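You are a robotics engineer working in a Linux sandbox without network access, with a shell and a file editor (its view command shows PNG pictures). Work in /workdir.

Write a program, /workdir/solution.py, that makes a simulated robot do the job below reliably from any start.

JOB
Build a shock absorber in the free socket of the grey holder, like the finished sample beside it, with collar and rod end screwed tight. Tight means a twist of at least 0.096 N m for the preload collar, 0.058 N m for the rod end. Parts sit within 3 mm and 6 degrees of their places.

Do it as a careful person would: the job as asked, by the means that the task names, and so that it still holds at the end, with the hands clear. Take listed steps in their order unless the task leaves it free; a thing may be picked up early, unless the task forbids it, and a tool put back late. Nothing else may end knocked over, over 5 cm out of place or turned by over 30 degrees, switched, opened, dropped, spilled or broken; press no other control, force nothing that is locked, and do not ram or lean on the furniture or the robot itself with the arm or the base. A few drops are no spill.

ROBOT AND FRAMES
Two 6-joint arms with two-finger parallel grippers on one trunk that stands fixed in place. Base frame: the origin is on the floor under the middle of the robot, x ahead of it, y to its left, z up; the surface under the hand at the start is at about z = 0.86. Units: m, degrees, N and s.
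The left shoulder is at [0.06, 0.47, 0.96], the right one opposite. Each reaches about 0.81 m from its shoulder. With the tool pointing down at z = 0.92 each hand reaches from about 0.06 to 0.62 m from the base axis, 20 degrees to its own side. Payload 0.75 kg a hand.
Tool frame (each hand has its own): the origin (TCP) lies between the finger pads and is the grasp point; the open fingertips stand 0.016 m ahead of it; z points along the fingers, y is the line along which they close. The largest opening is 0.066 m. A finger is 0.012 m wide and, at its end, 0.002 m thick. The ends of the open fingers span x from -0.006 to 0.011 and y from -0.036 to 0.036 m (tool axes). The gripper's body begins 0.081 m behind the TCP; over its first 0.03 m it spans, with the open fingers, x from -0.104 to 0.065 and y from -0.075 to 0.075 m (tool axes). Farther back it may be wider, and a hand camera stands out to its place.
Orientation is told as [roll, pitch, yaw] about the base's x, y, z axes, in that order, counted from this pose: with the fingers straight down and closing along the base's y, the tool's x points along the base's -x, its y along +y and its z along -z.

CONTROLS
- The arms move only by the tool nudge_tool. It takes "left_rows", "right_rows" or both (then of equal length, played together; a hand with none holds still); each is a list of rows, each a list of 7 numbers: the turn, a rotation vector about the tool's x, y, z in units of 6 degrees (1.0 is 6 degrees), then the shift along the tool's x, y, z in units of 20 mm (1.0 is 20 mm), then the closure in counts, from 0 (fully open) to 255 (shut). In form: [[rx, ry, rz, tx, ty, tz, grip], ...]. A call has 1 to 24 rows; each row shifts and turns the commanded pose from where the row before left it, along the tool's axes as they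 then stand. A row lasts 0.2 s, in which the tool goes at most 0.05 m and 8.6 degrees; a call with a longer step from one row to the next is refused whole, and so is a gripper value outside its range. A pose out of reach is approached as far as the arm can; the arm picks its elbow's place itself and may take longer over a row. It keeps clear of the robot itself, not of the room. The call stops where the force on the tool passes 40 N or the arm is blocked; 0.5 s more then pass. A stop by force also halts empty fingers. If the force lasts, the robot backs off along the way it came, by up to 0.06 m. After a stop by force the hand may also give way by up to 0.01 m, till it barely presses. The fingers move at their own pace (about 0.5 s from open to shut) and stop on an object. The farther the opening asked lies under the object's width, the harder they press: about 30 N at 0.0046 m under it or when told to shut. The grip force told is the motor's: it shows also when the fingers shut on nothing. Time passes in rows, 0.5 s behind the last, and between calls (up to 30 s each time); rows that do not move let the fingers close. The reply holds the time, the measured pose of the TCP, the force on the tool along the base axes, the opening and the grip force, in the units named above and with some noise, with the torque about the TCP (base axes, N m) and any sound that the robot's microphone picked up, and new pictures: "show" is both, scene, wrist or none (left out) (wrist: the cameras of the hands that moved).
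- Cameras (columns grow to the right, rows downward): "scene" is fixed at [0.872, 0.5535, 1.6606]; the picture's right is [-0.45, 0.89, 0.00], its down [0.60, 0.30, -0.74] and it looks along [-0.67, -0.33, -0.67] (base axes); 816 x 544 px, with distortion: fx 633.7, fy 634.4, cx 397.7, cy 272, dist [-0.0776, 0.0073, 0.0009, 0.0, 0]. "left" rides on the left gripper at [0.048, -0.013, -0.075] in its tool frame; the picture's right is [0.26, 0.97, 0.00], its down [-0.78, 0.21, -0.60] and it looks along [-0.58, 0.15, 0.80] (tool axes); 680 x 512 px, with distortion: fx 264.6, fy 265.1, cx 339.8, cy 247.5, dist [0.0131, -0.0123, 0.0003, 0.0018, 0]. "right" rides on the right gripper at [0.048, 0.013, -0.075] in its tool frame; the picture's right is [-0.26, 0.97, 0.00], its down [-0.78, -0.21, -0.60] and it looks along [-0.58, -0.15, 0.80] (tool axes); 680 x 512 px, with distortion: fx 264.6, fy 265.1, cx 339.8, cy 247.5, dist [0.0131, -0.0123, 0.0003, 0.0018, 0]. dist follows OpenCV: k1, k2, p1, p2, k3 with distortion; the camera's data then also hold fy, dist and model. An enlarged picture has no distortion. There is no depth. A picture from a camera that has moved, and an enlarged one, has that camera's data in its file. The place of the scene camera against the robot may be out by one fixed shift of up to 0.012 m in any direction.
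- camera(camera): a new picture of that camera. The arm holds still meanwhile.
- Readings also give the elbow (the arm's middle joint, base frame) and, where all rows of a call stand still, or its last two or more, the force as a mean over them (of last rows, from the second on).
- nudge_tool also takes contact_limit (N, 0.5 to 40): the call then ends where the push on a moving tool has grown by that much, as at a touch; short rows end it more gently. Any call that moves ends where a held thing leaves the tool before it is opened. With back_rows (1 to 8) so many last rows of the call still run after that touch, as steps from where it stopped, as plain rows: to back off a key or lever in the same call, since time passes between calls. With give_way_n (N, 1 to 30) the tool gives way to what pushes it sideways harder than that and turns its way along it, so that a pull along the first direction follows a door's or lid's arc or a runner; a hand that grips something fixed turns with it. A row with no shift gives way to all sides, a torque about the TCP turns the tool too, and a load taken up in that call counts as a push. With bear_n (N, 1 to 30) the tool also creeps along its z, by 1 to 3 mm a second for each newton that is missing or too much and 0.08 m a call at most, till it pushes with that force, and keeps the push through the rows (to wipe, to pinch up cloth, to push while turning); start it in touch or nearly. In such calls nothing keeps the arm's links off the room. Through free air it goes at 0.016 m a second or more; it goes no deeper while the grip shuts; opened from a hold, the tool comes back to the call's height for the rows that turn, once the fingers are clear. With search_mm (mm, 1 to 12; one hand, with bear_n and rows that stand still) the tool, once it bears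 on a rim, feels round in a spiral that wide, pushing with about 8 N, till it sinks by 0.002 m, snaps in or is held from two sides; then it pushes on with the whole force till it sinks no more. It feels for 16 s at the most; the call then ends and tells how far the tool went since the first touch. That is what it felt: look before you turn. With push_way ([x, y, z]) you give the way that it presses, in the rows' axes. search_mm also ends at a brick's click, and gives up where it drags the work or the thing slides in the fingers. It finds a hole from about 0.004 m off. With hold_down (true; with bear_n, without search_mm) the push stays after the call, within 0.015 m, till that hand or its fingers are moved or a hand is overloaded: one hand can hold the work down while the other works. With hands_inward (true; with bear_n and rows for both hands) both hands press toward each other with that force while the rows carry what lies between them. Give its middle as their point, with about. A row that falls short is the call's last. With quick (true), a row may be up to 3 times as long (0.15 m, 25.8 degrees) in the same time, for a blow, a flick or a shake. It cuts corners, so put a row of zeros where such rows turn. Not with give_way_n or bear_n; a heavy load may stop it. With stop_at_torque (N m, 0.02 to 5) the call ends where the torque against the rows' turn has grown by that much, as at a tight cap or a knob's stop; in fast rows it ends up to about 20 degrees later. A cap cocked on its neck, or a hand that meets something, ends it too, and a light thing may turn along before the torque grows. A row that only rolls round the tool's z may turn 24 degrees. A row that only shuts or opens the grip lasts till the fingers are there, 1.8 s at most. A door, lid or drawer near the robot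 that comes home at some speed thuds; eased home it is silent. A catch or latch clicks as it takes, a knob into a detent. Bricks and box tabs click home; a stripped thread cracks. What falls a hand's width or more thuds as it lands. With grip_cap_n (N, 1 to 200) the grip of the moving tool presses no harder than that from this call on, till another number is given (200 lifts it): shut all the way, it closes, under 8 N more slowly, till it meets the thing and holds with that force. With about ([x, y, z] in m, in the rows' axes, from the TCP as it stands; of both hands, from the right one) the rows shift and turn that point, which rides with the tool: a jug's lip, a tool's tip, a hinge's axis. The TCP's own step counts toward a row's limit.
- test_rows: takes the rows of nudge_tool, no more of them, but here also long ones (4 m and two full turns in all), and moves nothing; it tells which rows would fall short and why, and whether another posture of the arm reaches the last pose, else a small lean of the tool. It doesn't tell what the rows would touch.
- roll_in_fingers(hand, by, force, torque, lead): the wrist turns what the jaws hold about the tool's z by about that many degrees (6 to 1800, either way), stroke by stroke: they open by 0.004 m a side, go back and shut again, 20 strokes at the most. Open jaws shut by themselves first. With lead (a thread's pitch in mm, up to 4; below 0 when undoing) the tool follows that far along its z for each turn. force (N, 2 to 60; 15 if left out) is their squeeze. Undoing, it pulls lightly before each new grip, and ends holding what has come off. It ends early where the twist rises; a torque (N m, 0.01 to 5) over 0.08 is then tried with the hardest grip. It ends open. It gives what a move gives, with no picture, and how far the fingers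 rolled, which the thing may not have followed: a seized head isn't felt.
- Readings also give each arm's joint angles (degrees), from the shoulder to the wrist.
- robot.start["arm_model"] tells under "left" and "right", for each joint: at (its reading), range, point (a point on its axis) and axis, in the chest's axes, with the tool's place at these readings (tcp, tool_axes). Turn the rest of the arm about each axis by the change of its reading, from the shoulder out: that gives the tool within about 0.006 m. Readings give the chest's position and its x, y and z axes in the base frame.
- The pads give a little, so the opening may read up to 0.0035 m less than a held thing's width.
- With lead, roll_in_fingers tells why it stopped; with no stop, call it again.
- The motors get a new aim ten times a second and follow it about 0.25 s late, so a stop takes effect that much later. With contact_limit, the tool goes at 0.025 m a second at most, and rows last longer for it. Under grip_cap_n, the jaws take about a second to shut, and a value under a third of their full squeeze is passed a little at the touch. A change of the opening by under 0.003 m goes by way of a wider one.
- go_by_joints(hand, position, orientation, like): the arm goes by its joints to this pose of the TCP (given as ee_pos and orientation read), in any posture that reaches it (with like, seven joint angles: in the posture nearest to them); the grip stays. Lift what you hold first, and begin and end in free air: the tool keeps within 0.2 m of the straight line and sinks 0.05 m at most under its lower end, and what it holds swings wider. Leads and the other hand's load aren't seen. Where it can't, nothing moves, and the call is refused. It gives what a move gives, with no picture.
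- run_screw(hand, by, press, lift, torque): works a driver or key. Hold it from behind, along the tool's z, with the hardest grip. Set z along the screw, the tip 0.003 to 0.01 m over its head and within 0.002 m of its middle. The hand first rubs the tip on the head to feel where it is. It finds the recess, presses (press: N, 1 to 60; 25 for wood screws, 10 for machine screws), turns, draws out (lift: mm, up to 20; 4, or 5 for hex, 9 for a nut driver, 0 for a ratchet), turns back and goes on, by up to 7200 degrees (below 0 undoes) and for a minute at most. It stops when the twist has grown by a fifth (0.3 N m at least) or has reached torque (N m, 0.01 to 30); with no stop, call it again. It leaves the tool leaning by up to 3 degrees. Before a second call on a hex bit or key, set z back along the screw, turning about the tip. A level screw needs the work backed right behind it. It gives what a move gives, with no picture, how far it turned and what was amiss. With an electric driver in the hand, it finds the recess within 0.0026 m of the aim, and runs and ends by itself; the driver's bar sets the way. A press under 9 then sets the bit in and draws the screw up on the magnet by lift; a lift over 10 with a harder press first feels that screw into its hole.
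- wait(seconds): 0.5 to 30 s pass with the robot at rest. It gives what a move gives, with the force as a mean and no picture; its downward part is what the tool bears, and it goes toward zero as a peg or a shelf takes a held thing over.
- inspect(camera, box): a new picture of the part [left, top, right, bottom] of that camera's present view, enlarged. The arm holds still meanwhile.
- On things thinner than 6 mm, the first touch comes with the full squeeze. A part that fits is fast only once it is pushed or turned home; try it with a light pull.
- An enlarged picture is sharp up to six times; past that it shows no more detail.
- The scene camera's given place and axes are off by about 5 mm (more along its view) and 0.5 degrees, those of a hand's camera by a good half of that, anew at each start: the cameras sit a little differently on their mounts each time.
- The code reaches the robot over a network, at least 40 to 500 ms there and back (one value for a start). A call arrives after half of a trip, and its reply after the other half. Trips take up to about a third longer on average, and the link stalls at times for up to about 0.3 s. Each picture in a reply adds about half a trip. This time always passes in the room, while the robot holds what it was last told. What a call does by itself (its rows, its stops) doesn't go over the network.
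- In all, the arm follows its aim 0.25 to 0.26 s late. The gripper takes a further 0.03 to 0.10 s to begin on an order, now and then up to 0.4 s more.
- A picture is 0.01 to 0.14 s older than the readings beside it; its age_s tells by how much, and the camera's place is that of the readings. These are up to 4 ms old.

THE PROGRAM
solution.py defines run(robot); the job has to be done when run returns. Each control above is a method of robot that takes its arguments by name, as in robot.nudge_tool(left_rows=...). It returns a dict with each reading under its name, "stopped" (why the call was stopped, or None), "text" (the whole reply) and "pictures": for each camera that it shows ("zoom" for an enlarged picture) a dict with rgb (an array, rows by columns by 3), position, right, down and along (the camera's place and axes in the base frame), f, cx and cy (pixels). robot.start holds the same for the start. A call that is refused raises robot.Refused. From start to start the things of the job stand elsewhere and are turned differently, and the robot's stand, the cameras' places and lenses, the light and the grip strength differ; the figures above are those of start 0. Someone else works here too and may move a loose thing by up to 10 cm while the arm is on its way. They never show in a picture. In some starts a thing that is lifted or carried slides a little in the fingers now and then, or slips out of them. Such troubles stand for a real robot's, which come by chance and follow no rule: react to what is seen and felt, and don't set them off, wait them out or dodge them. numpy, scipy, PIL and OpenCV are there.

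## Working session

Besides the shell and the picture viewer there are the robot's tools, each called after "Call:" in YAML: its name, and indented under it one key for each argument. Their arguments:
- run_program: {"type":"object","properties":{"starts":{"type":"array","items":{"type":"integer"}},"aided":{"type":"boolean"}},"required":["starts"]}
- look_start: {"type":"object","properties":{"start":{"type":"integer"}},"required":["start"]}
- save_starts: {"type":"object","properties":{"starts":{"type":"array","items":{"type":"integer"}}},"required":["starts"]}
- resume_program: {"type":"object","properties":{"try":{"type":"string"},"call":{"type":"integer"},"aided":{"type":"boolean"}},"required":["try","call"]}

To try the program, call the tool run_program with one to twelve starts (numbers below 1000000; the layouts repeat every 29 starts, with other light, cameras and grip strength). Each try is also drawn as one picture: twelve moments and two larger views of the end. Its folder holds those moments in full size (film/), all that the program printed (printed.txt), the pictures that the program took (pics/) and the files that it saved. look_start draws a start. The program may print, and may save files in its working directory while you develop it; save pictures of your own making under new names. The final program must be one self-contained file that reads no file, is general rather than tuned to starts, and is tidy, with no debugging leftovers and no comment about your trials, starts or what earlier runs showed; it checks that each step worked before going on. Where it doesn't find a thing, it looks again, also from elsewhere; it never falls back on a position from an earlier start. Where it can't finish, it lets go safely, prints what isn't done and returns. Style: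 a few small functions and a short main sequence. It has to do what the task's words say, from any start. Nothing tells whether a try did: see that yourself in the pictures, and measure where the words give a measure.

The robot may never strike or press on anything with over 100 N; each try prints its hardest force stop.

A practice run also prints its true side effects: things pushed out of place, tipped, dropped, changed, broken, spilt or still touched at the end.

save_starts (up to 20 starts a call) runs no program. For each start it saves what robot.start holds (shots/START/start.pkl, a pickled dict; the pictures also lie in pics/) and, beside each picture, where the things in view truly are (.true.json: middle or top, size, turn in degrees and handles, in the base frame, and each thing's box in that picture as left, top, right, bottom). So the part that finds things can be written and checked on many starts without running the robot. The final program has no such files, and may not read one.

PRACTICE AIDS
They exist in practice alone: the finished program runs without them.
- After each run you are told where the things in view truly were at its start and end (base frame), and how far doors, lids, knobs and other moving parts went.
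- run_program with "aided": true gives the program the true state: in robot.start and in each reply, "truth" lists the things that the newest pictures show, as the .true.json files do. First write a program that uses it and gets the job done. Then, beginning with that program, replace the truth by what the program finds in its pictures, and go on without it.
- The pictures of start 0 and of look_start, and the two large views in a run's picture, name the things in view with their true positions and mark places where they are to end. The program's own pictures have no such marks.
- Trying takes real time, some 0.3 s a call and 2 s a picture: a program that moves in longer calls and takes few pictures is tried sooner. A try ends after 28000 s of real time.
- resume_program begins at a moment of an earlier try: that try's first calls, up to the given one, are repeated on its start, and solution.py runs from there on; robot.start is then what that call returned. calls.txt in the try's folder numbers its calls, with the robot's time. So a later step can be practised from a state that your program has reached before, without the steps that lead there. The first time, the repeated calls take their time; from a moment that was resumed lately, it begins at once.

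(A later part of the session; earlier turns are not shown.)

View /workdir/view/scenes0.png

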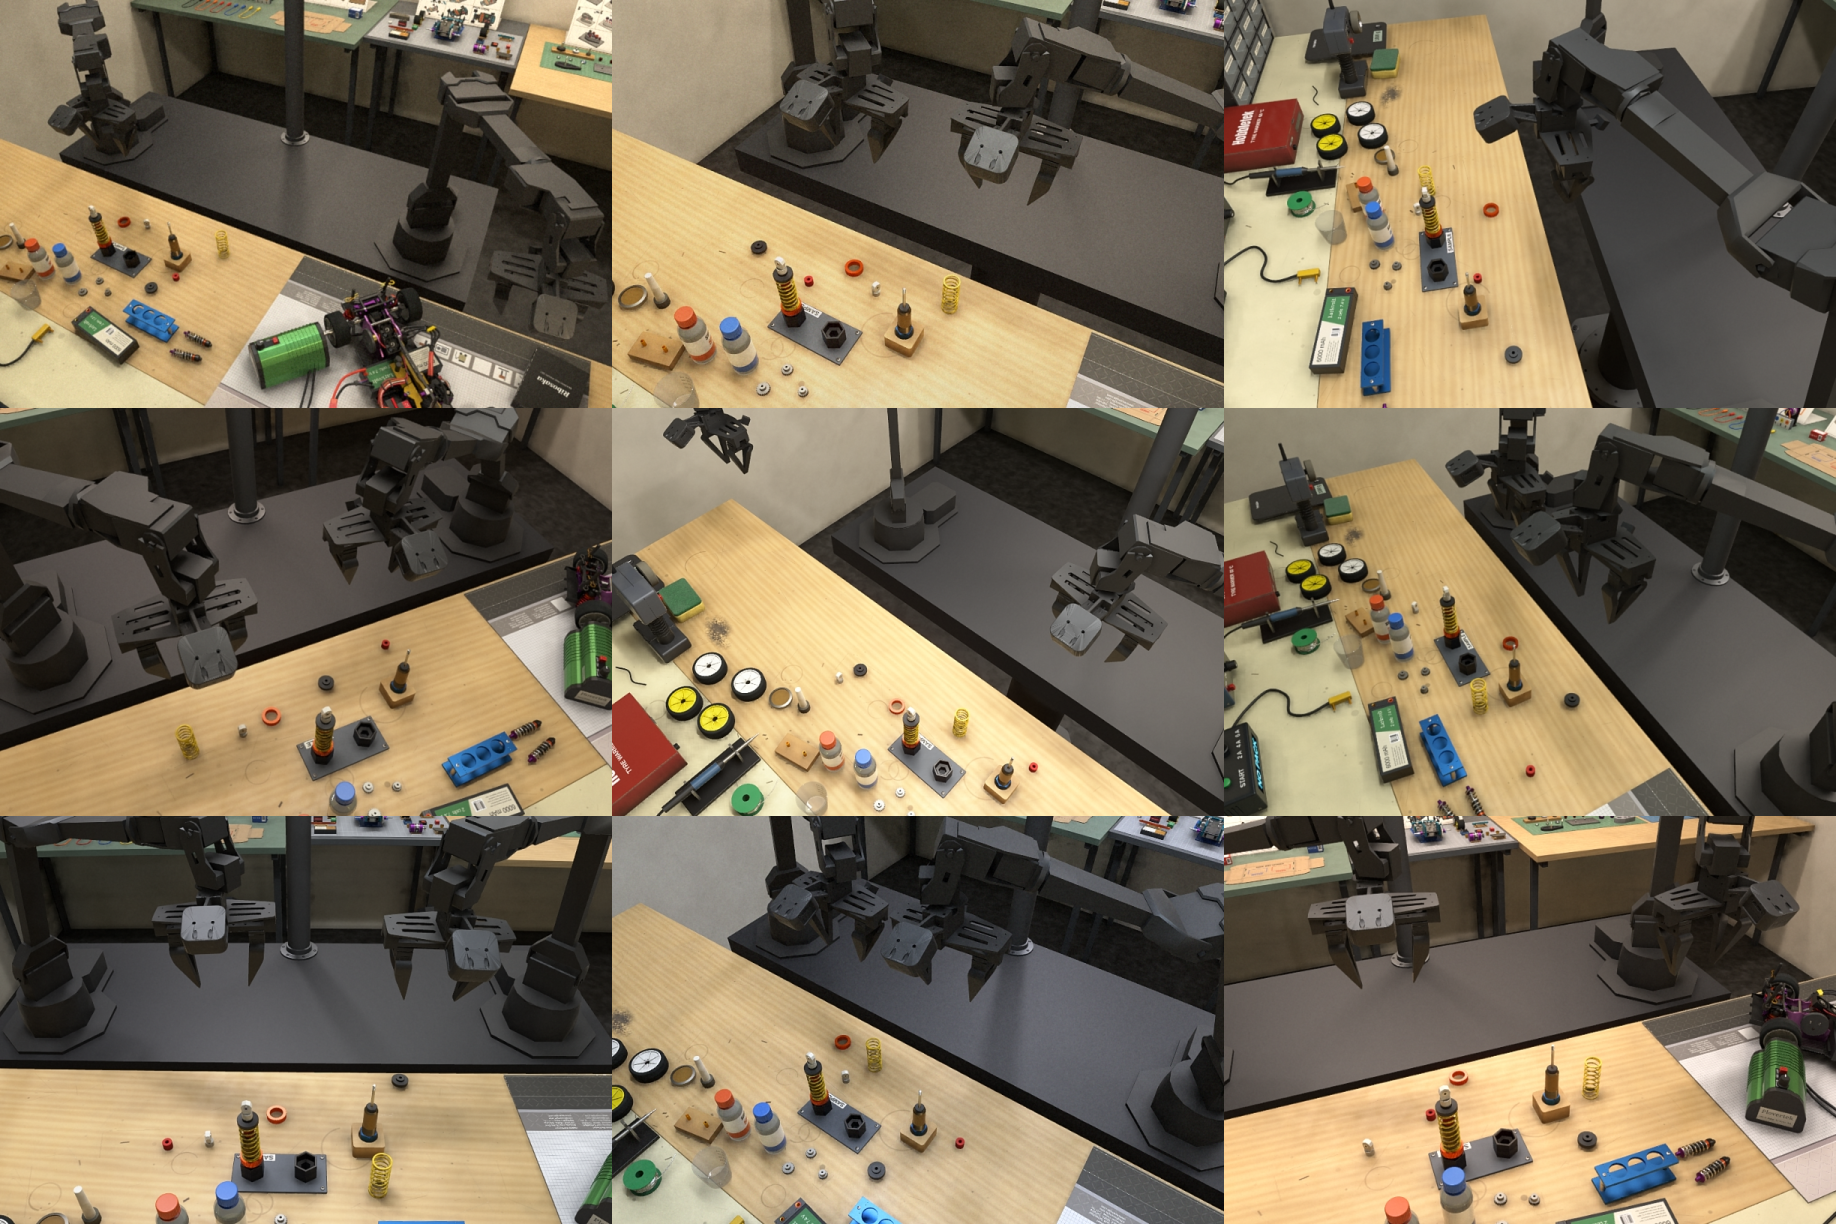

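View /workdir/view/scenes9.png

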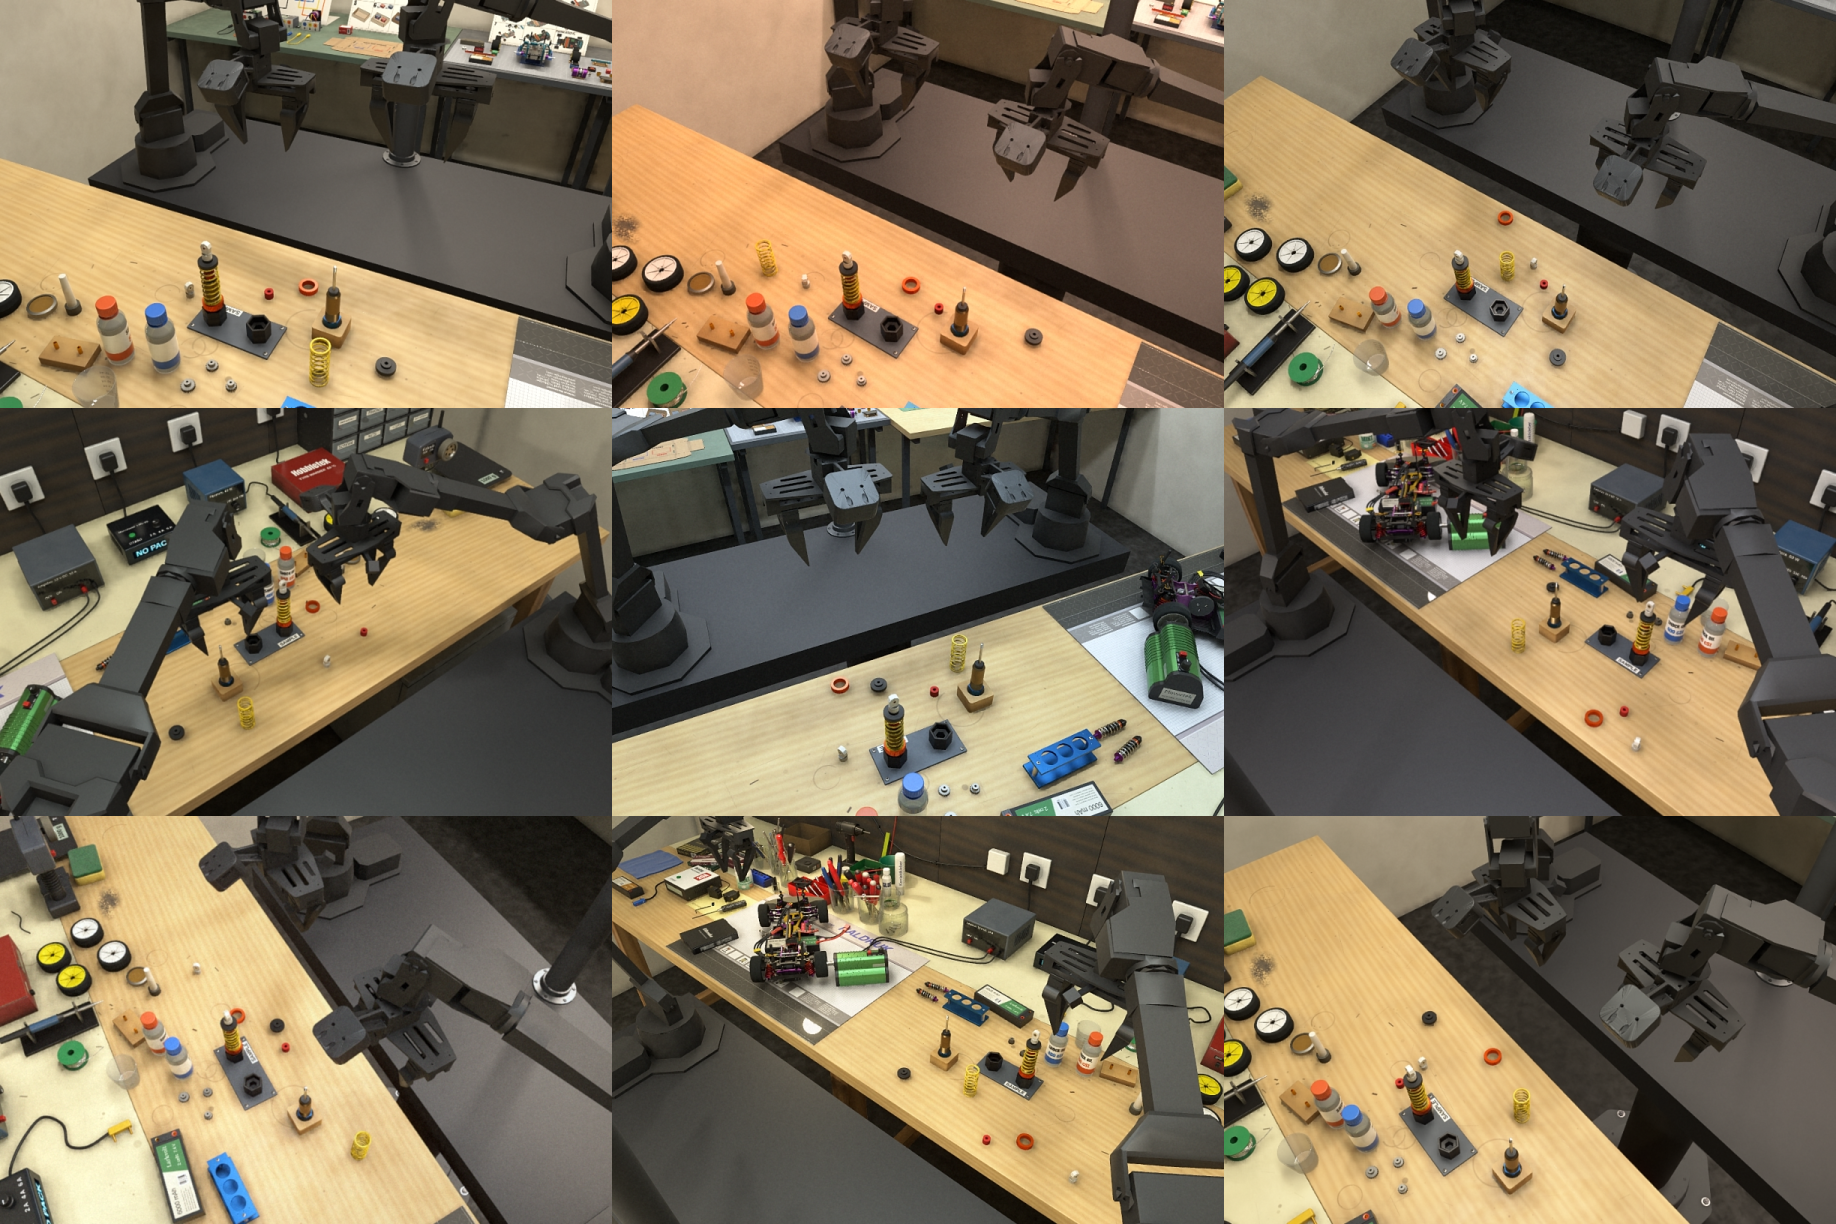

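```bash
cd /workdir; cat > solution.py <<'E'
import numpy as np, pickle
from scipy.spatial.transform import Rotation as Rot
R0=np.diag([-1.,1,-1])
def rot(o): return Rot.from_euler('xyz',o,degrees=True).as_matrix()@R0
def proj(p,X):
    d=np.array(X)-p['position']; z=d@p['along']
    return p['cx']+p['f']*(d@p['right'])/z, p['cy']+p['f']*(d@p['down'])/z, z
def run(robot):
    s=robot.start
    print(s['truth'] if 'truth' in s else None)
    def zoom(cam,pic,X,r):
        u,v,z=proj(pic,X); h=r*pic['f']/z
        try:
            o=robot.inspect(camera=cam,box=[int(u-h*1.33),int(v-h),int(u+h*1.33),int(v+h)])
            p=o['pictures']['zoom']; print(cam,X,{k:(v.shape if k=='rgb' else v) for k,v in p.items()}); print(o['text'][:300])
        except robot.Refused as e: print('refused',e)
    sc=s['pictures']['scene']
    zoom('scene',sc,[0.475,-0.202,0.936],0.08)
    zoom('scene',sc,[0.425,-0.042,0.925],0.08)
    zoom('scene',sc,[0.475,-0.13,0.88],0.04)
    zoom('scene',sc,[0.36,-0.15,0.87],0.04)
    o=robot.go_by_joints(hand='left',position=[0.28,0.3,1.1],orientation=[0,0,0])
    print(o['text'])
    o=robot.go_by_joints(hand='right',position=[0.36,-0.13,1.02],orientation=[0,-30,0])
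    print(o['text'])
    o=robot.camera(camera='right'); p=o['pictures']['right']
    zoom('right',p,[0.475,-0.202,0.936],0.08)
    zoom('right',p,[0.425,-0.042,0.925],0.08)
    zoom('right',p,[0.475,-0.13,0.88],0.04)
    o=robot.camera(camera='scene')
E
```

```text
(no output)
```

Call:
run_program:
  starts: [1]
  aided: true

```text
start 1: the program ran to its end; ended at 10 s after 11 calls; force stops 0; side effects: none; picture: runs/004_start1/film.png
truly, at the start (base frame, m): shock body middle [0.425, -0.042, 0.925], turned -90.0 degrees; bump stop middle [0.408, -0.225, 0.866], turned -14.0 degrees; shock spring middle [0.342, -0.009, 0.892], turned -70.0 degrees; spring cup middle [0.392, -0.342, 0.867], turned 141.0 degrees; preload collar middle [0.35, -0.177, 0.865], turned -94.0 degrees; rod end middle [0.373, -0.121, 0.873], turned -15.0 degrees; finished shock absorber middle [0.475, -0.202, 0.936], turned -90.0 degrees; oil bottle cap middle [0.568, -0.218, 0.954], turned -65.0 degrees; shock oil bottle middle [0.568, -0.218, 0.909], turned -65.0 degrees; oil bottle cap middle [0.585, -0.282, 0.954], turned -112.0 degrees; pinion gear middle [0.547, -0.161, 0.865], turned -40.0 degrees; pinion gear middle [0.563, -0.122, 0.865], turned -90.0 degrees; shock oil bottle middle [0.585, -0.282, 0.909], turned -112.0 degrees; pinion gear middle [0.586, -0.172, 0.865], turned 10.0 degrees; shock stand middle [0.58, 0.01, 0.877], turned -90.0 degrees; shock absorber middle [0.568, 0.113, 0.867], turned 0.0 degrees
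truly, at the end (base frame, m): shock body middle [0.425, -0.042, 0.925], turned -90.0 degrees; bump stop middle [0.408, -0.225, 0.866], turned -14.0 degrees; shock spring middle [0.342, -0.009, 0.892], turned -70.0 degrees; spring cup middle [0.392, -0.342, 0.867], turned 141.0 degrees; preload collar middle [0.35, -0.177, 0.865], turned -94.0 degrees; rod end middle [0.373, -0.121, 0.873], turned -15.0 degrees; finished shock absorber middle [0.475, -0.202, 0.936], turned -90.0 degrees; body clip middle [0.358, 0.404, 0.964], turned -43.0 degrees; body clip middle [0.355, 0.4, 0.947], turned -43.0 degrees; oil bottle cap middle [0.568, -0.218, 0.954], turned -65.0 degrees; pinion gear middle [0.547, -0.161, 0.865], turned -40.0 degrees; shock oil bottle middle [0.568, -0.218, 0.909], turned -65.0 degrees; left rear wheel middle [0.345, 0.451, 0.91], turned to -0.0 degrees (shut 0.0, open 360.0); pinion gear middle [0.563, -0.122, 0.865], turned -90.0 degrees; pinion gear middle [0.586, -0.172, 0.865], turned 10.0 degrees; oil bottle cap middle [0.585, -0.282, 0.954], turned -112.0 degrees
truly, parts that move: left rear wheel turns from 0 (shut) to 360 (open) degrees: -0 at the start, -0 to -0 on the way, -0 at the end; speed dial turns from 0 (shut) to 180 (open) degrees: 0 at the start, 0 to 0 on the way, 0 at the end
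ong': array([-0.6417, -0.3354, -0.6897]), 'f': 5537.6, 'cx': 893.8, 'cy': -554.3, 'age_s': 0.065, 'rgb': (542, 816, 3)}
8.04 times; it has an f, cx and cy of its own
t: 4.8
left_ee_pos: [0.2811, 0.2976, 1.0959]
left_orientation: [0.7, 0.8, 0.0]
left_ft_force: [4.5, -3.6, 3.5]
left_moment: [0.04, 0.13, 0.0]
left_opening: 0.0659
left_grip_force: 0.0
left_joint angles: [37.9, -13.9, 0.0, 98.2, 0.0, 96.8, 37.9]
left_elbow: [0.0489, 0.4789, 1.2662]
right_ee_pos: [0.3017, -0.1843, 1.0799]
right_orientation: [-0.6, 0.5, 0.1]
right_ft_force: [1.0, 1.8, 0.6]
right_moment: [-0.1, 0.07, 0.03]
right_opening: 0.0659
right_grip_force: 0.0
right_joint angles: [49.8, 3.5, 0.0, 81.9, 0.0, 95.3, 49.6]
right_elbow: [0.11, -0.411, 1.2558]
chest position: [-0.0, -0.0001, 0.9601]
chest axes: [[1.0, 0.0, 0.0], [0.0, 1.0, 0.0], [0.0, 0.0, 1.0]]
t: 6.5
left_ee_pos: [0.281, 0.2978, 1.0956]
left_orientation: [0.7, 0.9, 0.0]
left_ft_force: [3.9, -3.8, 2.2]
left_moment: [0.04, 0.16, 0.01]
left_opening: 0.0659
left_grip_force: 0.0
left_joint angles: [37.9, -13.9, 0.0, 98.3, 0.0, 96.8, 37.9]
left_elbow: [0.0489, 0.4789, 1.2662]
right_ee_pos: [0.3587, -0.1308, 1.0171]
right_orientation: [-0.2, -29.4, -0.1]
right_ft_force: [1.1, 0.6, 1.7]
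right_moment: [-0.04, 0.12, -0.06]
right_opening: 0.0659
right_grip_force: 0.1
right_joint angles: [59.4, 8.0, 0.0, 93.1, -27.7, 65.8, 68.1]
right_elbow: [0.1109, -0.383, 1.2491]
chest position: [-0.0, -0.0001, 0.9601]
chest axes: [[1.0, 0.0, 0.0], [0.0, 1.0, 0.0], [0.0, 0.0, 1.0]]
right [0.475, -0.202, 0.936] {'position': array([ 0.2804, -0.1168,  1.058 ]), 'right': array([0.2235, 0.9668, 0.1244]), 'down': array([ 0.38  , -0.2041,  0.9022]), 'along': array([ 0.8976, -0.1543, -0.413 ]), 'f': 762.1, 'cx': 515.4, 'cy': 318.2, 'age_s': 0.079, 'rgb': (513, 680, 3)}
2.88 times; it has an f, cx and cy of its own
right [0.425, -0.042, 0.925] {'position': array([ 0.2804, -0.1169,  1.0579]), 'right': array([0.2235, 0.9668, 0.1241]), 'down': array([ 0.3801, -0.2038,  0.9023]), 'along': array([ 0.8975, -0.1544, -0.413 ]), 'f': 540.5, 'cx': 59.5, 'cy': 515.8, 'age_s': 0.079, 'rgb': (513, 680, 3)}
2.04 times; it has an f, cx and cy of its own
right [0.475, -0.13, 0.88] {'position': array([ 0.2804, -0.1169,  1.0577]), 'right': array([0.2234, 0.9669, 0.1238]), 'down': array([ 0.3802, -0.2035,  0.9023]), 'along': array([ 0.8975, -0.1545, -0.4131]), 'f': 1592.6, 'cx': 288.2, 'cy': 793.4, 'age_s': 0.088, 'rgb': (513, 680, 3)}
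6.02 times; it has an f, cx and cy of its own
```

```bash
cd /workdir; ls -R runs/004_start1; cat runs/004_start1/calls.txt; cat > dev/mont.py <<'E'
import sys,cv2,numpy as np
def mont(files,out,cols=3,w=600):
    ims=[]
    for f in files:
        im=cv2.imread(f) if isinstance(f,str) else f
        im=cv2.resize(im,(w,int(round(w*im.shape[0]/im.shape[1]))),interpolation=cv2.INTER_AREA if im.shape[1]>w else cv2.INTER_CUBIC)
        if isinstance(f,str): cv2.putText(im,'/'.join(f.split('/')[-1:]),(4,14),0,0.45,(0,255,255),1)
        ims.append(im)
    H=max(i.shape[0] for i in ims)
    ims=[np.pad(i,((0,H-i.shape[0]),(0,0),(0,0))) for i in ims]
    while len(ims)%cols: ims.append(ims[0]*0)
    cv2.imwrite(out,np.vstack([np.hstack(ims[i:i+cols]) for i in range(0,len(ims),cols)]))
if __name__=='__main__': mont(sys.argv[4:],sys.argv[1],int(sys.argv[2]),int(sys.argv[3]))
E
python3 dev/mont.py view/m.png 3 660 $(ls runs/004_start1/pics/*.png | grep -v 000_)
```

```text
runs/004_start1:
calls.txt
film
film.png
pics
printed.txt
solution.py

runs/004_start1/film:
00_0s.png
01_0s.png
02_6s.png
03_6s.png
04_6s.png
05_6s.png
06_9s.png
07_9s.png
08_9s.png
09_9s.png
10_10s.png
11_10s.png

runs/004_start1/pics:
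000_left.json
000_left.png
000_right.json
000_right.png
000_scene.json
000_scene.png
001_zoom.json
001_zoom.png
002_zoom.json
002_zoom.png
003_zoom.json
003_zoom.png
004_zoom.json
004_zoom.png
008_right.json
008_right.png
009_zoom.json
009_zoom.png
010_zoom.json
010_zoom.png
011_zoom.json
011_zoom.png
012_scene.json
012_scene.png
1 0.2 s inspect
2 0.9 s inspect
3 1.6 s inspect
4 2.2 s inspect
5 4.8 s go_by_joints
6 6.5 s go_by_joints
7 6.8 s camera
8 7.5 s inspect
9 8.1 s inspect
10 8.7 s inspect
11 9.3 s camera
```

View /workdir/view/m.png

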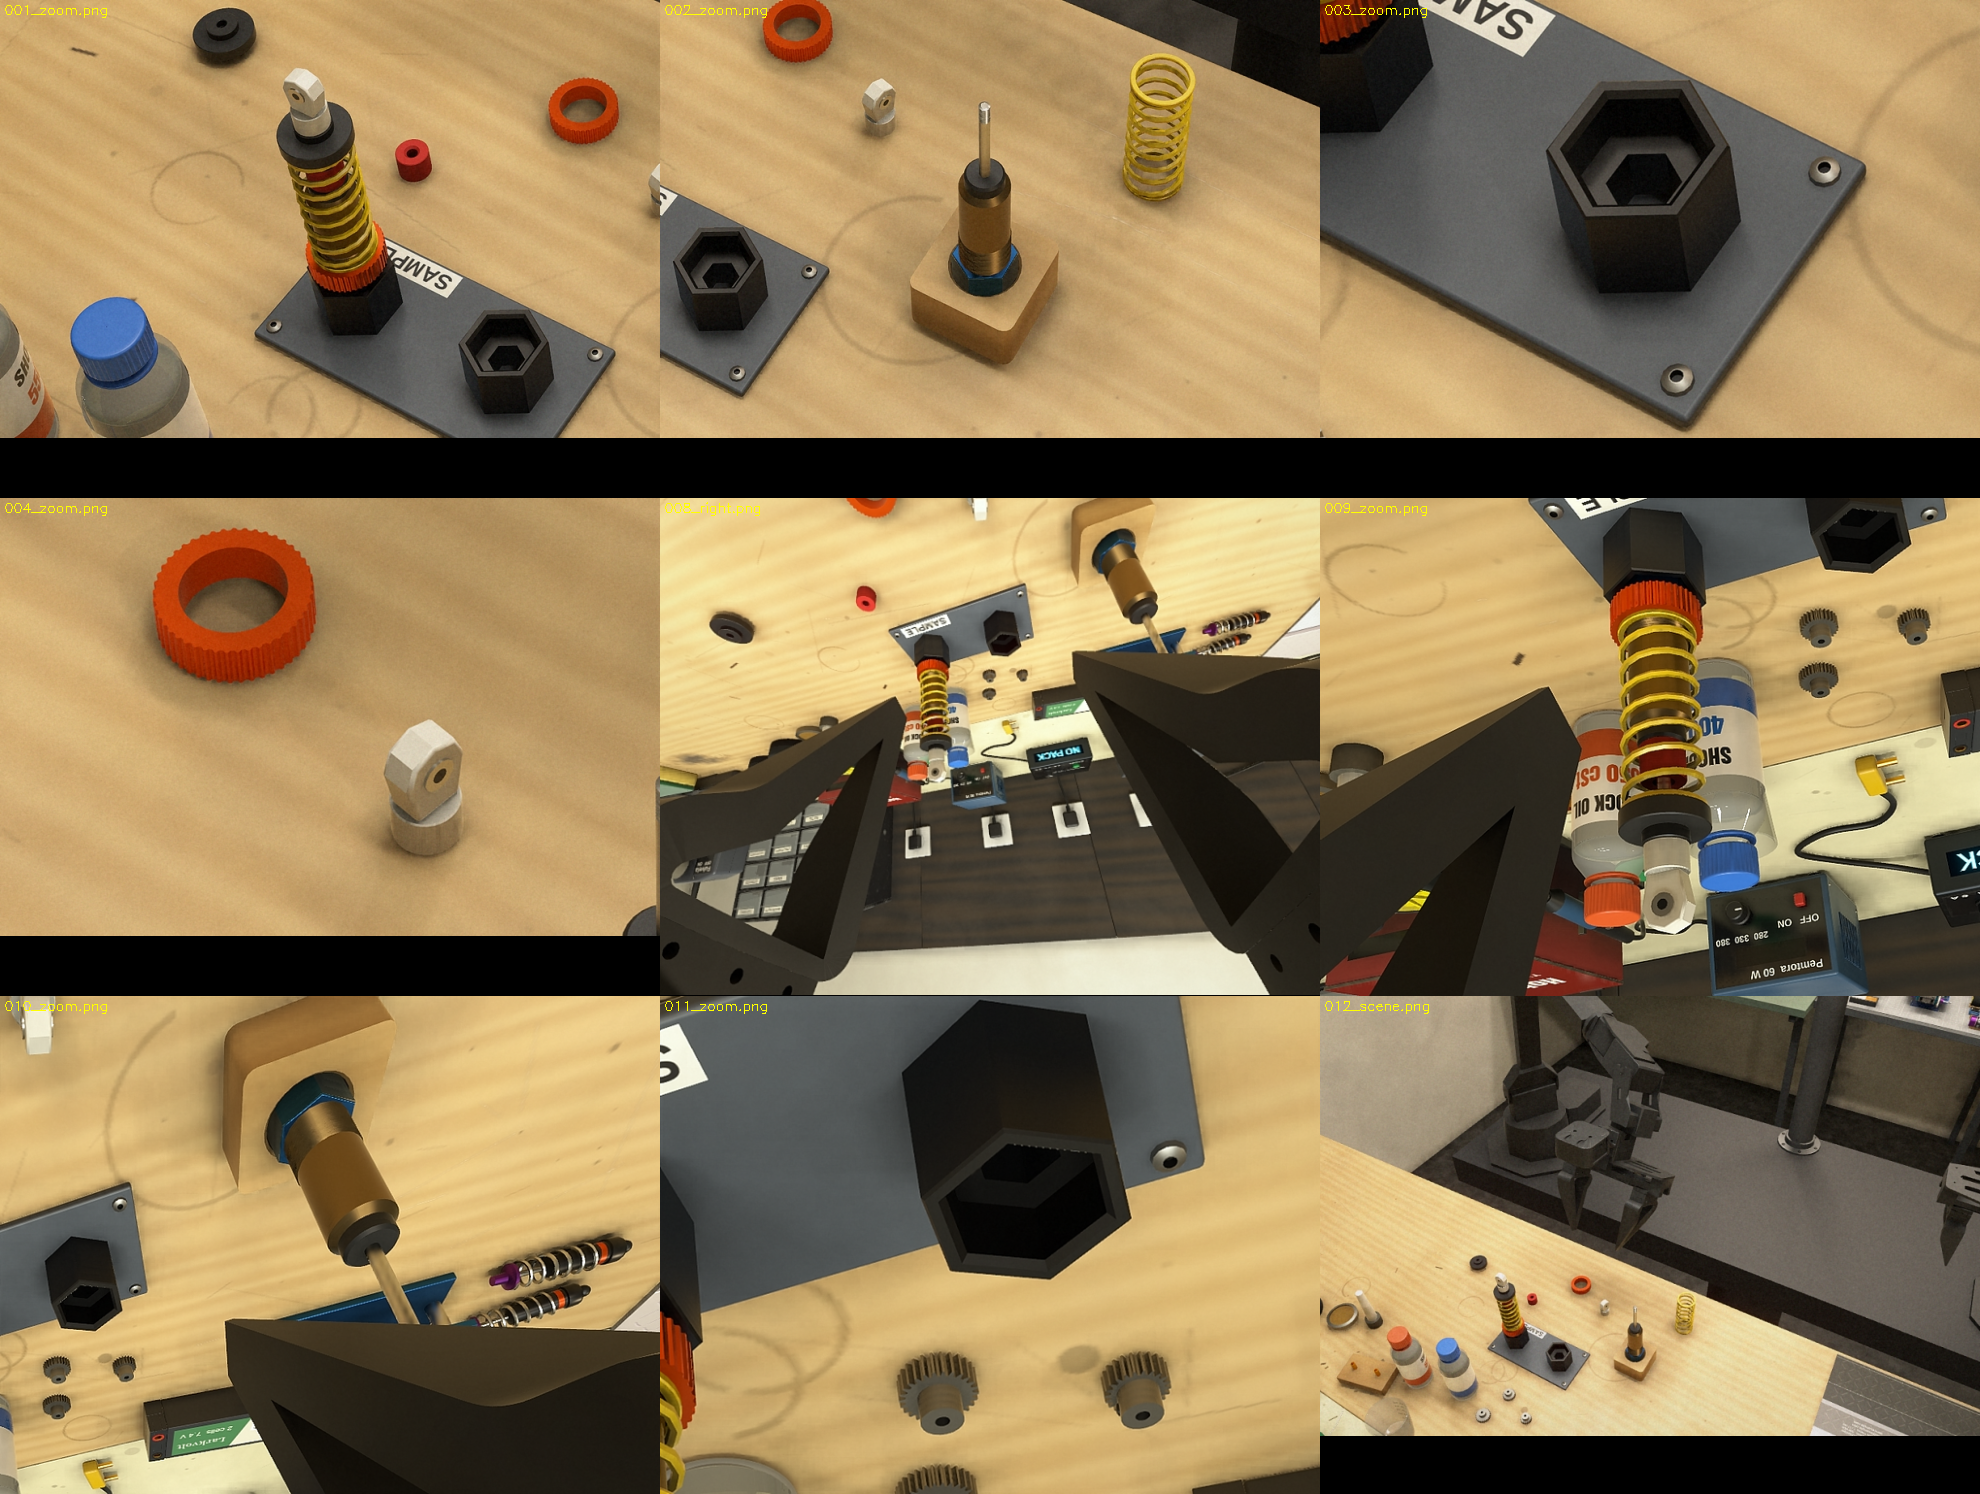

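```bash
cd /workdir; cat > dev/base.py <<'E'
import numpy as np, pickle, time
from scipy.spatial.transform import Rotation as Rot
R0=np.diag([-1.,1,-1])
def rot(o): return Rot.from_euler('xyz',o,degrees=True).as_matrix()@R0
def eul(R): return Rot.from_matrix(R@R0).as_euler('xyz',degrees=True)
def proj(p,X):
    d=np.array(X)-p['position']; z=d@p['along']
    return p['cx']+p['f']*(d@p['right'])/z, p['cy']+p['f']*(d@p['down'])/z, z
def zoom(robot,cam,pic,X,r):
    u,v,z=proj(pic,X); h=r*pic['f']/z
    try:
        o=robot.inspect(camera=cam,box=[int(u-h*1.33),int(v-h),int(u+h*1.33),int(v+h)])
        return o['pictures']['zoom']
    except robot.Refused as e: print('refused',e)
def show(o,h='right'):
    print(o['t'],o[h+'_ee_pos'],o[h+'_orientation'],'F',o[h+'_ft_force'],'M',o[h+'_moment'],o[h+'_joint angles'],o[h+'_opening'],o[h+'_grip_force'],o['stopped'])
E
cat dev/base.py > solution.py; cat >> solution.py <<'E'
def run(robot):
    s=robot.start
    t0=time.time()
    o=robot.go_by_joints(hand='left',position=[0.25,0.35,1.1],orientation=[0,0,0])
    def look(pos,ori,targets,h='right'):
        o=robot.go_by_joints(hand=h,position=pos,orientation=ori); show(o,h)
        robot.wait(seconds=3)
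        o=robot.camera(camera=h); p=o['pictures'][h]; show(o,h)
        for X,r in targets: zoom(robot,h,p,X,r)
        print('real',time.time()-t0)
    look([0.33,-0.2,1.05],[0,-45,0],[])
    look([0.40,-0.2,0.975],[0,-48,0],[([0.475,-0.202,0.936],0.08),([0.475,-0.202,0.975],0.036),([0.475,-0.202,0.91],0.036),([0.475,-0.132,0.88],0.04)])
    sc=robot.camera(camera='scene')['pictures']['scene']
    zoom(robot,'scene',sc,[0.38,-0.2,1.0],0.12)
    look([0.37,-0.09,0.985],[0,-45,20],[([0.425,-0.042,0.925],0.075),([0.425,-0.042,0.96],0.03),([0.425,-0.042,0.90],0.035)])
    for ax in range(3):
        print('axis',ax)
        for sg in [1]*10+[-1]*14:
            row=[0]*7; row[3+ax]=sg*0.05
            o=robot.nudge_tool(right_rows=[row],show='none'); show(o)
    print(o['text'])
    print('real',time.time()-t0)
E
```

```text
(no output)
```

Call:
run_program:
  starts: [1]

```text
start 1: the program crashed; ended at 9 s after 4 calls; force stops 0; side effects: none; picture: runs/005_start1/film.png
truly, at the start (base frame, m): shock body middle [0.425, -0.042, 0.925], turned -90.0 degrees; bump stop middle [0.408, -0.225, 0.866], turned -14.0 degrees; shock spring middle [0.342, -0.009, 0.892], turned -70.0 degrees; spring cup middle [0.392, -0.342, 0.867], turned 141.0 degrees; preload collar middle [0.35, -0.177, 0.865], turned -94.0 degrees; rod end middle [0.373, -0.121, 0.873], turned -15.0 degrees; finished shock absorber middle [0.475, -0.202, 0.936], turned -90.0 degrees; oil bottle cap middle [0.568, -0.218, 0.954], turned -65.0 degrees; shock oil bottle middle [0.568, -0.218, 0.909], turned -65.0 degrees; oil bottle cap middle [0.585, -0.282, 0.954], turned -112.0 degrees; pinion gear middle [0.547, -0.161, 0.865], turned -40.0 degrees; pinion gear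 middle [0.563, -0.122, 0.865], turned -90.0 degrees; shock oil bottle middle [0.585, -0.282, 0.909], turned -112.0 degrees; pinion gear middle [0.586, -0.172, 0.865], turned 10.0 degrees; shock stand middle [0.58, 0.01, 0.877], turned -90.0 degrees; shock absorber middle [0.568, 0.113, 0.867], turned 0.0 degrees
truly, at the end (base frame, m): shock body middle [0.425, -0.042, 0.925], turned -90.0 degrees; bump stop middle [0.408, -0.225, 0.866], turned -14.0 degrees; shock spring middle [0.342, -0.009, 0.892], turned -70.0 degrees; spring cup middle [0.392, -0.342, 0.867], turned 141.0 degrees; preload collar middle [0.35, -0.177, 0.865], turned -94.0 degrees; rod end middle [0.373, -0.121, 0.873], turned -15.0 degrees; body clip middle [0.358, 0.404, 0.964], turned -43.0 degrees; finished shock absorber middle [0.475, -0.202, 0.936], turned -90.0 degrees; body clip middle [0.355, 0.4, 0.947], turned -43.0 degrees; left rear wheel middle [0.345, 0.451, 0.91], turned to -0.0 degrees (shut 0.0, open 360.0); oil bottle cap middle [0.568, -0.218, 0.954], turned -65.0 degrees; shock oil bottle middle [0.568, -0.218, 0.909], turned -65.0 degrees; oil bottle cap middle [0.585, -0.282, 0.954], turned -112.0 degrees; pinion gear middle [0.547, -0.161, 0.865], turned -40.0 degrees; shock oil bottle middle [0.585, -0.282, 0.909], turned -112.0 degrees; pinion gear middle [0.563, -0.122, 0.865], turned -90.0 degrees
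truly, parts that move: left rear wheel turns from 0 (shut) to 360 (open) degrees: -0 at the start, -0 to -0 on the way, -0 at the end
4.3 [0.3305, -0.1998, 1.0409] [-1.8, -43.7, 0.8] F [2.8, 5.9, 0.5] M [-0.08, 0.06, -0.09] [64.3, -8.3, 0.0, 113.8, -45.5, 62.4, 81.8] 0.0659 0.1 None
Traceback (most recent call last):
  File "solution.py", line 27, in run
    look([0.33,-0.2,1.05],[0,-45,0],[])
    ~~~~^^^^^^^^^^^^^^^^^^^^^^^^^^^^^^^
  File "solution.py", line 24, in look
    o=robot.camera(camera=h); p=o['pictures'][h]; show(o,h)
                                                  ~~~~^^^^^
  File "solution.py", line 16, in show
    print(o['t'],o[h+'_ee_pos'],o[h+'_orientation'],'F',o[h+'_ft_force'],'M',o[h+'_moment'],o[h+'_joint angles'],o[h+'_opening'],o[h+'_grip_force'],o['stopped'])
          ~^^^^^
KeyError: 't'
```

```bash
cd /workdir; sed -i "s/o=robot.camera(camera=h); p=o\['pictures'\]\[h\]; show(o,h)/o=robot.camera(camera=h); p=o['pictures'][h]/; s/        robot.wait(seconds=3)/        show(robot.wait(seconds=3),h)/" solution.py
```

```text
(no output)
```

Call:
run_program:
  starts: [1]
  aided: true

```text
start 1: the program ran to its end; ended at 108 s after 91 calls; force stops 0; side effects: none; picture: runs/006_start1/film.png
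truly, at the start (base frame, m): shock body middle [0.425, -0.042, 0.925], turned -90.0 degrees; bump stop middle [0.408, -0.225, 0.866], turned -14.0 degrees; shock spring middle [0.342, -0.009, 0.892], turned -70.0 degrees; spring cup middle [0.392, -0.342, 0.867], turned 141.0 degrees; preload collar middle [0.35, -0.177, 0.865], turned -94.0 degrees; rod end middle [0.373, -0.121, 0.873], turned -15.0 degrees; finished shock absorber middle [0.475, -0.202, 0.936], turned -90.0 degrees; oil bottle cap middle [0.568, -0.218, 0.954], turned -65.0 degrees; shock oil bottle middle [0.568, -0.218, 0.909], turned -65.0 degrees; oil bottle cap middle [0.585, -0.282, 0.954], turned -112.0 degrees; pinion gear middle [0.547, -0.161, 0.865], turned -40.0 degrees; pinion gear middle [0.563, -0.122, 0.865], turned -90.0 degrees; shock oil bottle middle [0.585, -0.282, 0.909], turned -112.0 degrees; pinion gear middle [0.586, -0.172, 0.865], turned 10.0 degrees; shock stand middle [0.58, 0.01, 0.877], turned -90.0 degrees; shock absorber middle [0.568, 0.113, 0.867], turned 0.0 degrees
truly, at the end (base frame, m): shock body middle [0.425, -0.042, 0.925], turned -90.0 degrees; bump stop middle [0.408, -0.225, 0.866], turned -14.0 degrees; shock spring middle [0.342, -0.009, 0.892], turned -70.0 degrees; spring cup middle [0.392, -0.342, 0.867], turned 141.0 degrees; preload collar middle [0.35, -0.177, 0.865], turned -94.0 degrees; rod end middle [0.373, -0.121, 0.873], turned -15.0 degrees; finished shock absorber middle [0.475, -0.202, 0.936], turned -90.0 degrees; body clip middle [0.358, 0.404, 0.964], turned -43.0 degrees; body clip middle [0.355, 0.4, 0.947], turned -43.0 degrees; pinion gear middle [0.547, -0.161, 0.865], turned -40.0 degrees; pinion gear middle [0.563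, -0.122, 0.865], turned -90.0 degrees; oil bottle cap middle [0.568, -0.218, 0.954], turned -65.0 degrees; left rear wheel middle [0.345, 0.451, 0.91], turned to -0.0 degrees (shut 0.0, open 360.0); shock oil bottle middle [0.568, -0.218, 0.909], turned -65.0 degrees; pinion gear middle [0.586, -0.172, 0.865], turned 10.0 degrees; shock stand middle [0.58, 0.01, 0.877], turned -90.0 degrees
truly, parts that move: left rear wheel turns from 0 (shut) to 360 (open) degrees: -0 at the start, -0 to -0 on the way, -0 at the end
 -0.03, 0.11] [60.6, 9.7, 0.0, 105.5, -46.8, 38.9, 71.0] 0.0659 0.0 None
96.7 [0.3778, -0.0929, 0.9744] [-0.9, -44.0, 20.5] F [1.0, 0.2, 0.4] M [0.08, -0.01, 0.09] [60.6, 9.7, 0.0, 105.5, -46.8, 38.9, 71.0] 0.0659 0.1 None
97.9 [0.3778, -0.0933, 0.9743] [-1.0, -43.9, 20.6] F [1.7, 1.9, -1.4] M [0.1, 0.0, 0.12] [60.6, 9.7, 0.0, 105.5, -46.8, 39.1, 71.0] 0.0659 0.1 None
99.0 [0.3773, -0.0935, 0.9742] [-1.2, -43.9, 20.6] F [2.2, 0.7, -0.1] M [0.03, -0.03, 0.11] [60.7, 9.6, 0.0, 105.5, -46.8, 39.2, 71.0] 0.0659 0.1 None
100.1 [0.3766, -0.0935, 0.9738] [-1.2, -43.8, 20.6] F [1.5, 1.4, -1.4] M [0.1, -0.07, 0.1] [60.7, 9.6, 0.0, 105.5, -46.7, 39.4, 71.0] 0.0659 0.1 None
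101.2 [0.3761, -0.0935, 0.9736] [-1.3, -43.7, 20.7] F [2.7, 1.9, -2.6] M [0.08, -0.1, 0.14] [60.8, 9.6, 0.0, 105.6, -46.6, 39.5, 70.9] 0.0659 0.1 None
102.5 [0.3753, -0.0936, 0.9735] [-1.4, -43.6, 20.7] F [2.1, 2.7, -1.7] M [0.07, -0.05, 0.09] [60.9, 9.6, 0.0, 105.6, -46.5, 39.6, 70.9] 0.0659 0.2 None
103.6 [0.375, -0.0935, 0.9736] [-1.4, -43.6, 20.8] F [3.5, 5.4, -1.0] M [0.05, -0.04, 0.09] [60.9, 9.6, 0.0, 105.6, -46.5, 39.6, 70.9] 0.0659 0.1 None
104.7 [0.3747, -0.0936, 0.9742] [-1.4, -43.6, 20.8] F [3.2, 5.4, -1.6] M [0.1, -0.09, 0.11] [61.0, 9.5, 0.0, 105.6, -46.5, 39.7, 70.8] 0.0659 0.2 None
105.8 [0.3741, -0.0937, 0.9747] [-1.4, -43.6, 20.8] F [4.0, 5.3, -1.2] M [0.04, -0.08, 0.16] [61.0, 9.4, 0.0, 105.6, -46.4, 39.8, 70.8] 0.0659 0.0 None
107.0 [0.3735, -0.0938, 0.9756] [-1.4, -43.6, 20.7] F [4.0, 6.4, -1.8] M [0.08, -0.04, 0.12] [61.1, 9.2, 0.0, 105.7, -46.4, 39.9, 70.8] 0.0659 0.1 None
108.1 [0.3727, -0.0939, 0.9761] [-1.4, -43.6, 20.7] F [3.1, 5.6, -2.4] M [0.06, -0.05, 0.13] [61.2, 9.1, 0.0, 105.7, -46.3, 40.0, 70.7] 0.0659 0.1 None
t: 108.1
left_ee_pos: [0.2493, 0.3502, 1.0966]
left_orientation: [0.3, 0.5, -0.1]
left_ft_force: [0.1, -0.4, 0.2]
left_moment: [0.01, 0.0, 0.02]
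left_opening: 0.0659
left_grip_force: 0.0
left_joint angles: [32.3, -24.7, 0.0, 107.2, 0.0, 98.1, 32.2]
left_elbow: [-0.0, 0.5079, 1.2571]
right_ee_pos: [0.3727, -0.0939, 0.9761]
right_orientation: [-1.4, -43.6, 20.7]
right_ft_force: [3.1, 5.6, -2.4]
right_moment: [0.06, -0.05, 0.13]
right_opening: 0.0659
right_grip_force: 0.1
right_joint angles: [61.2, 9.1, 0.0, 105.7, -46.3, 40.0, 70.7]
right_elbow: [0.111, -0.3768, 1.247]
right joints allow a turn about the tool's z of: [100.0, -240.0]
chest position: [-0.0, -0.0001, 0.9601]
chest axes: [[1.0, 0.0, 0.0], [0.0, 1.0, 0.0], [0.0, 0.0, 1.0]]
real 118.98053503036499
```

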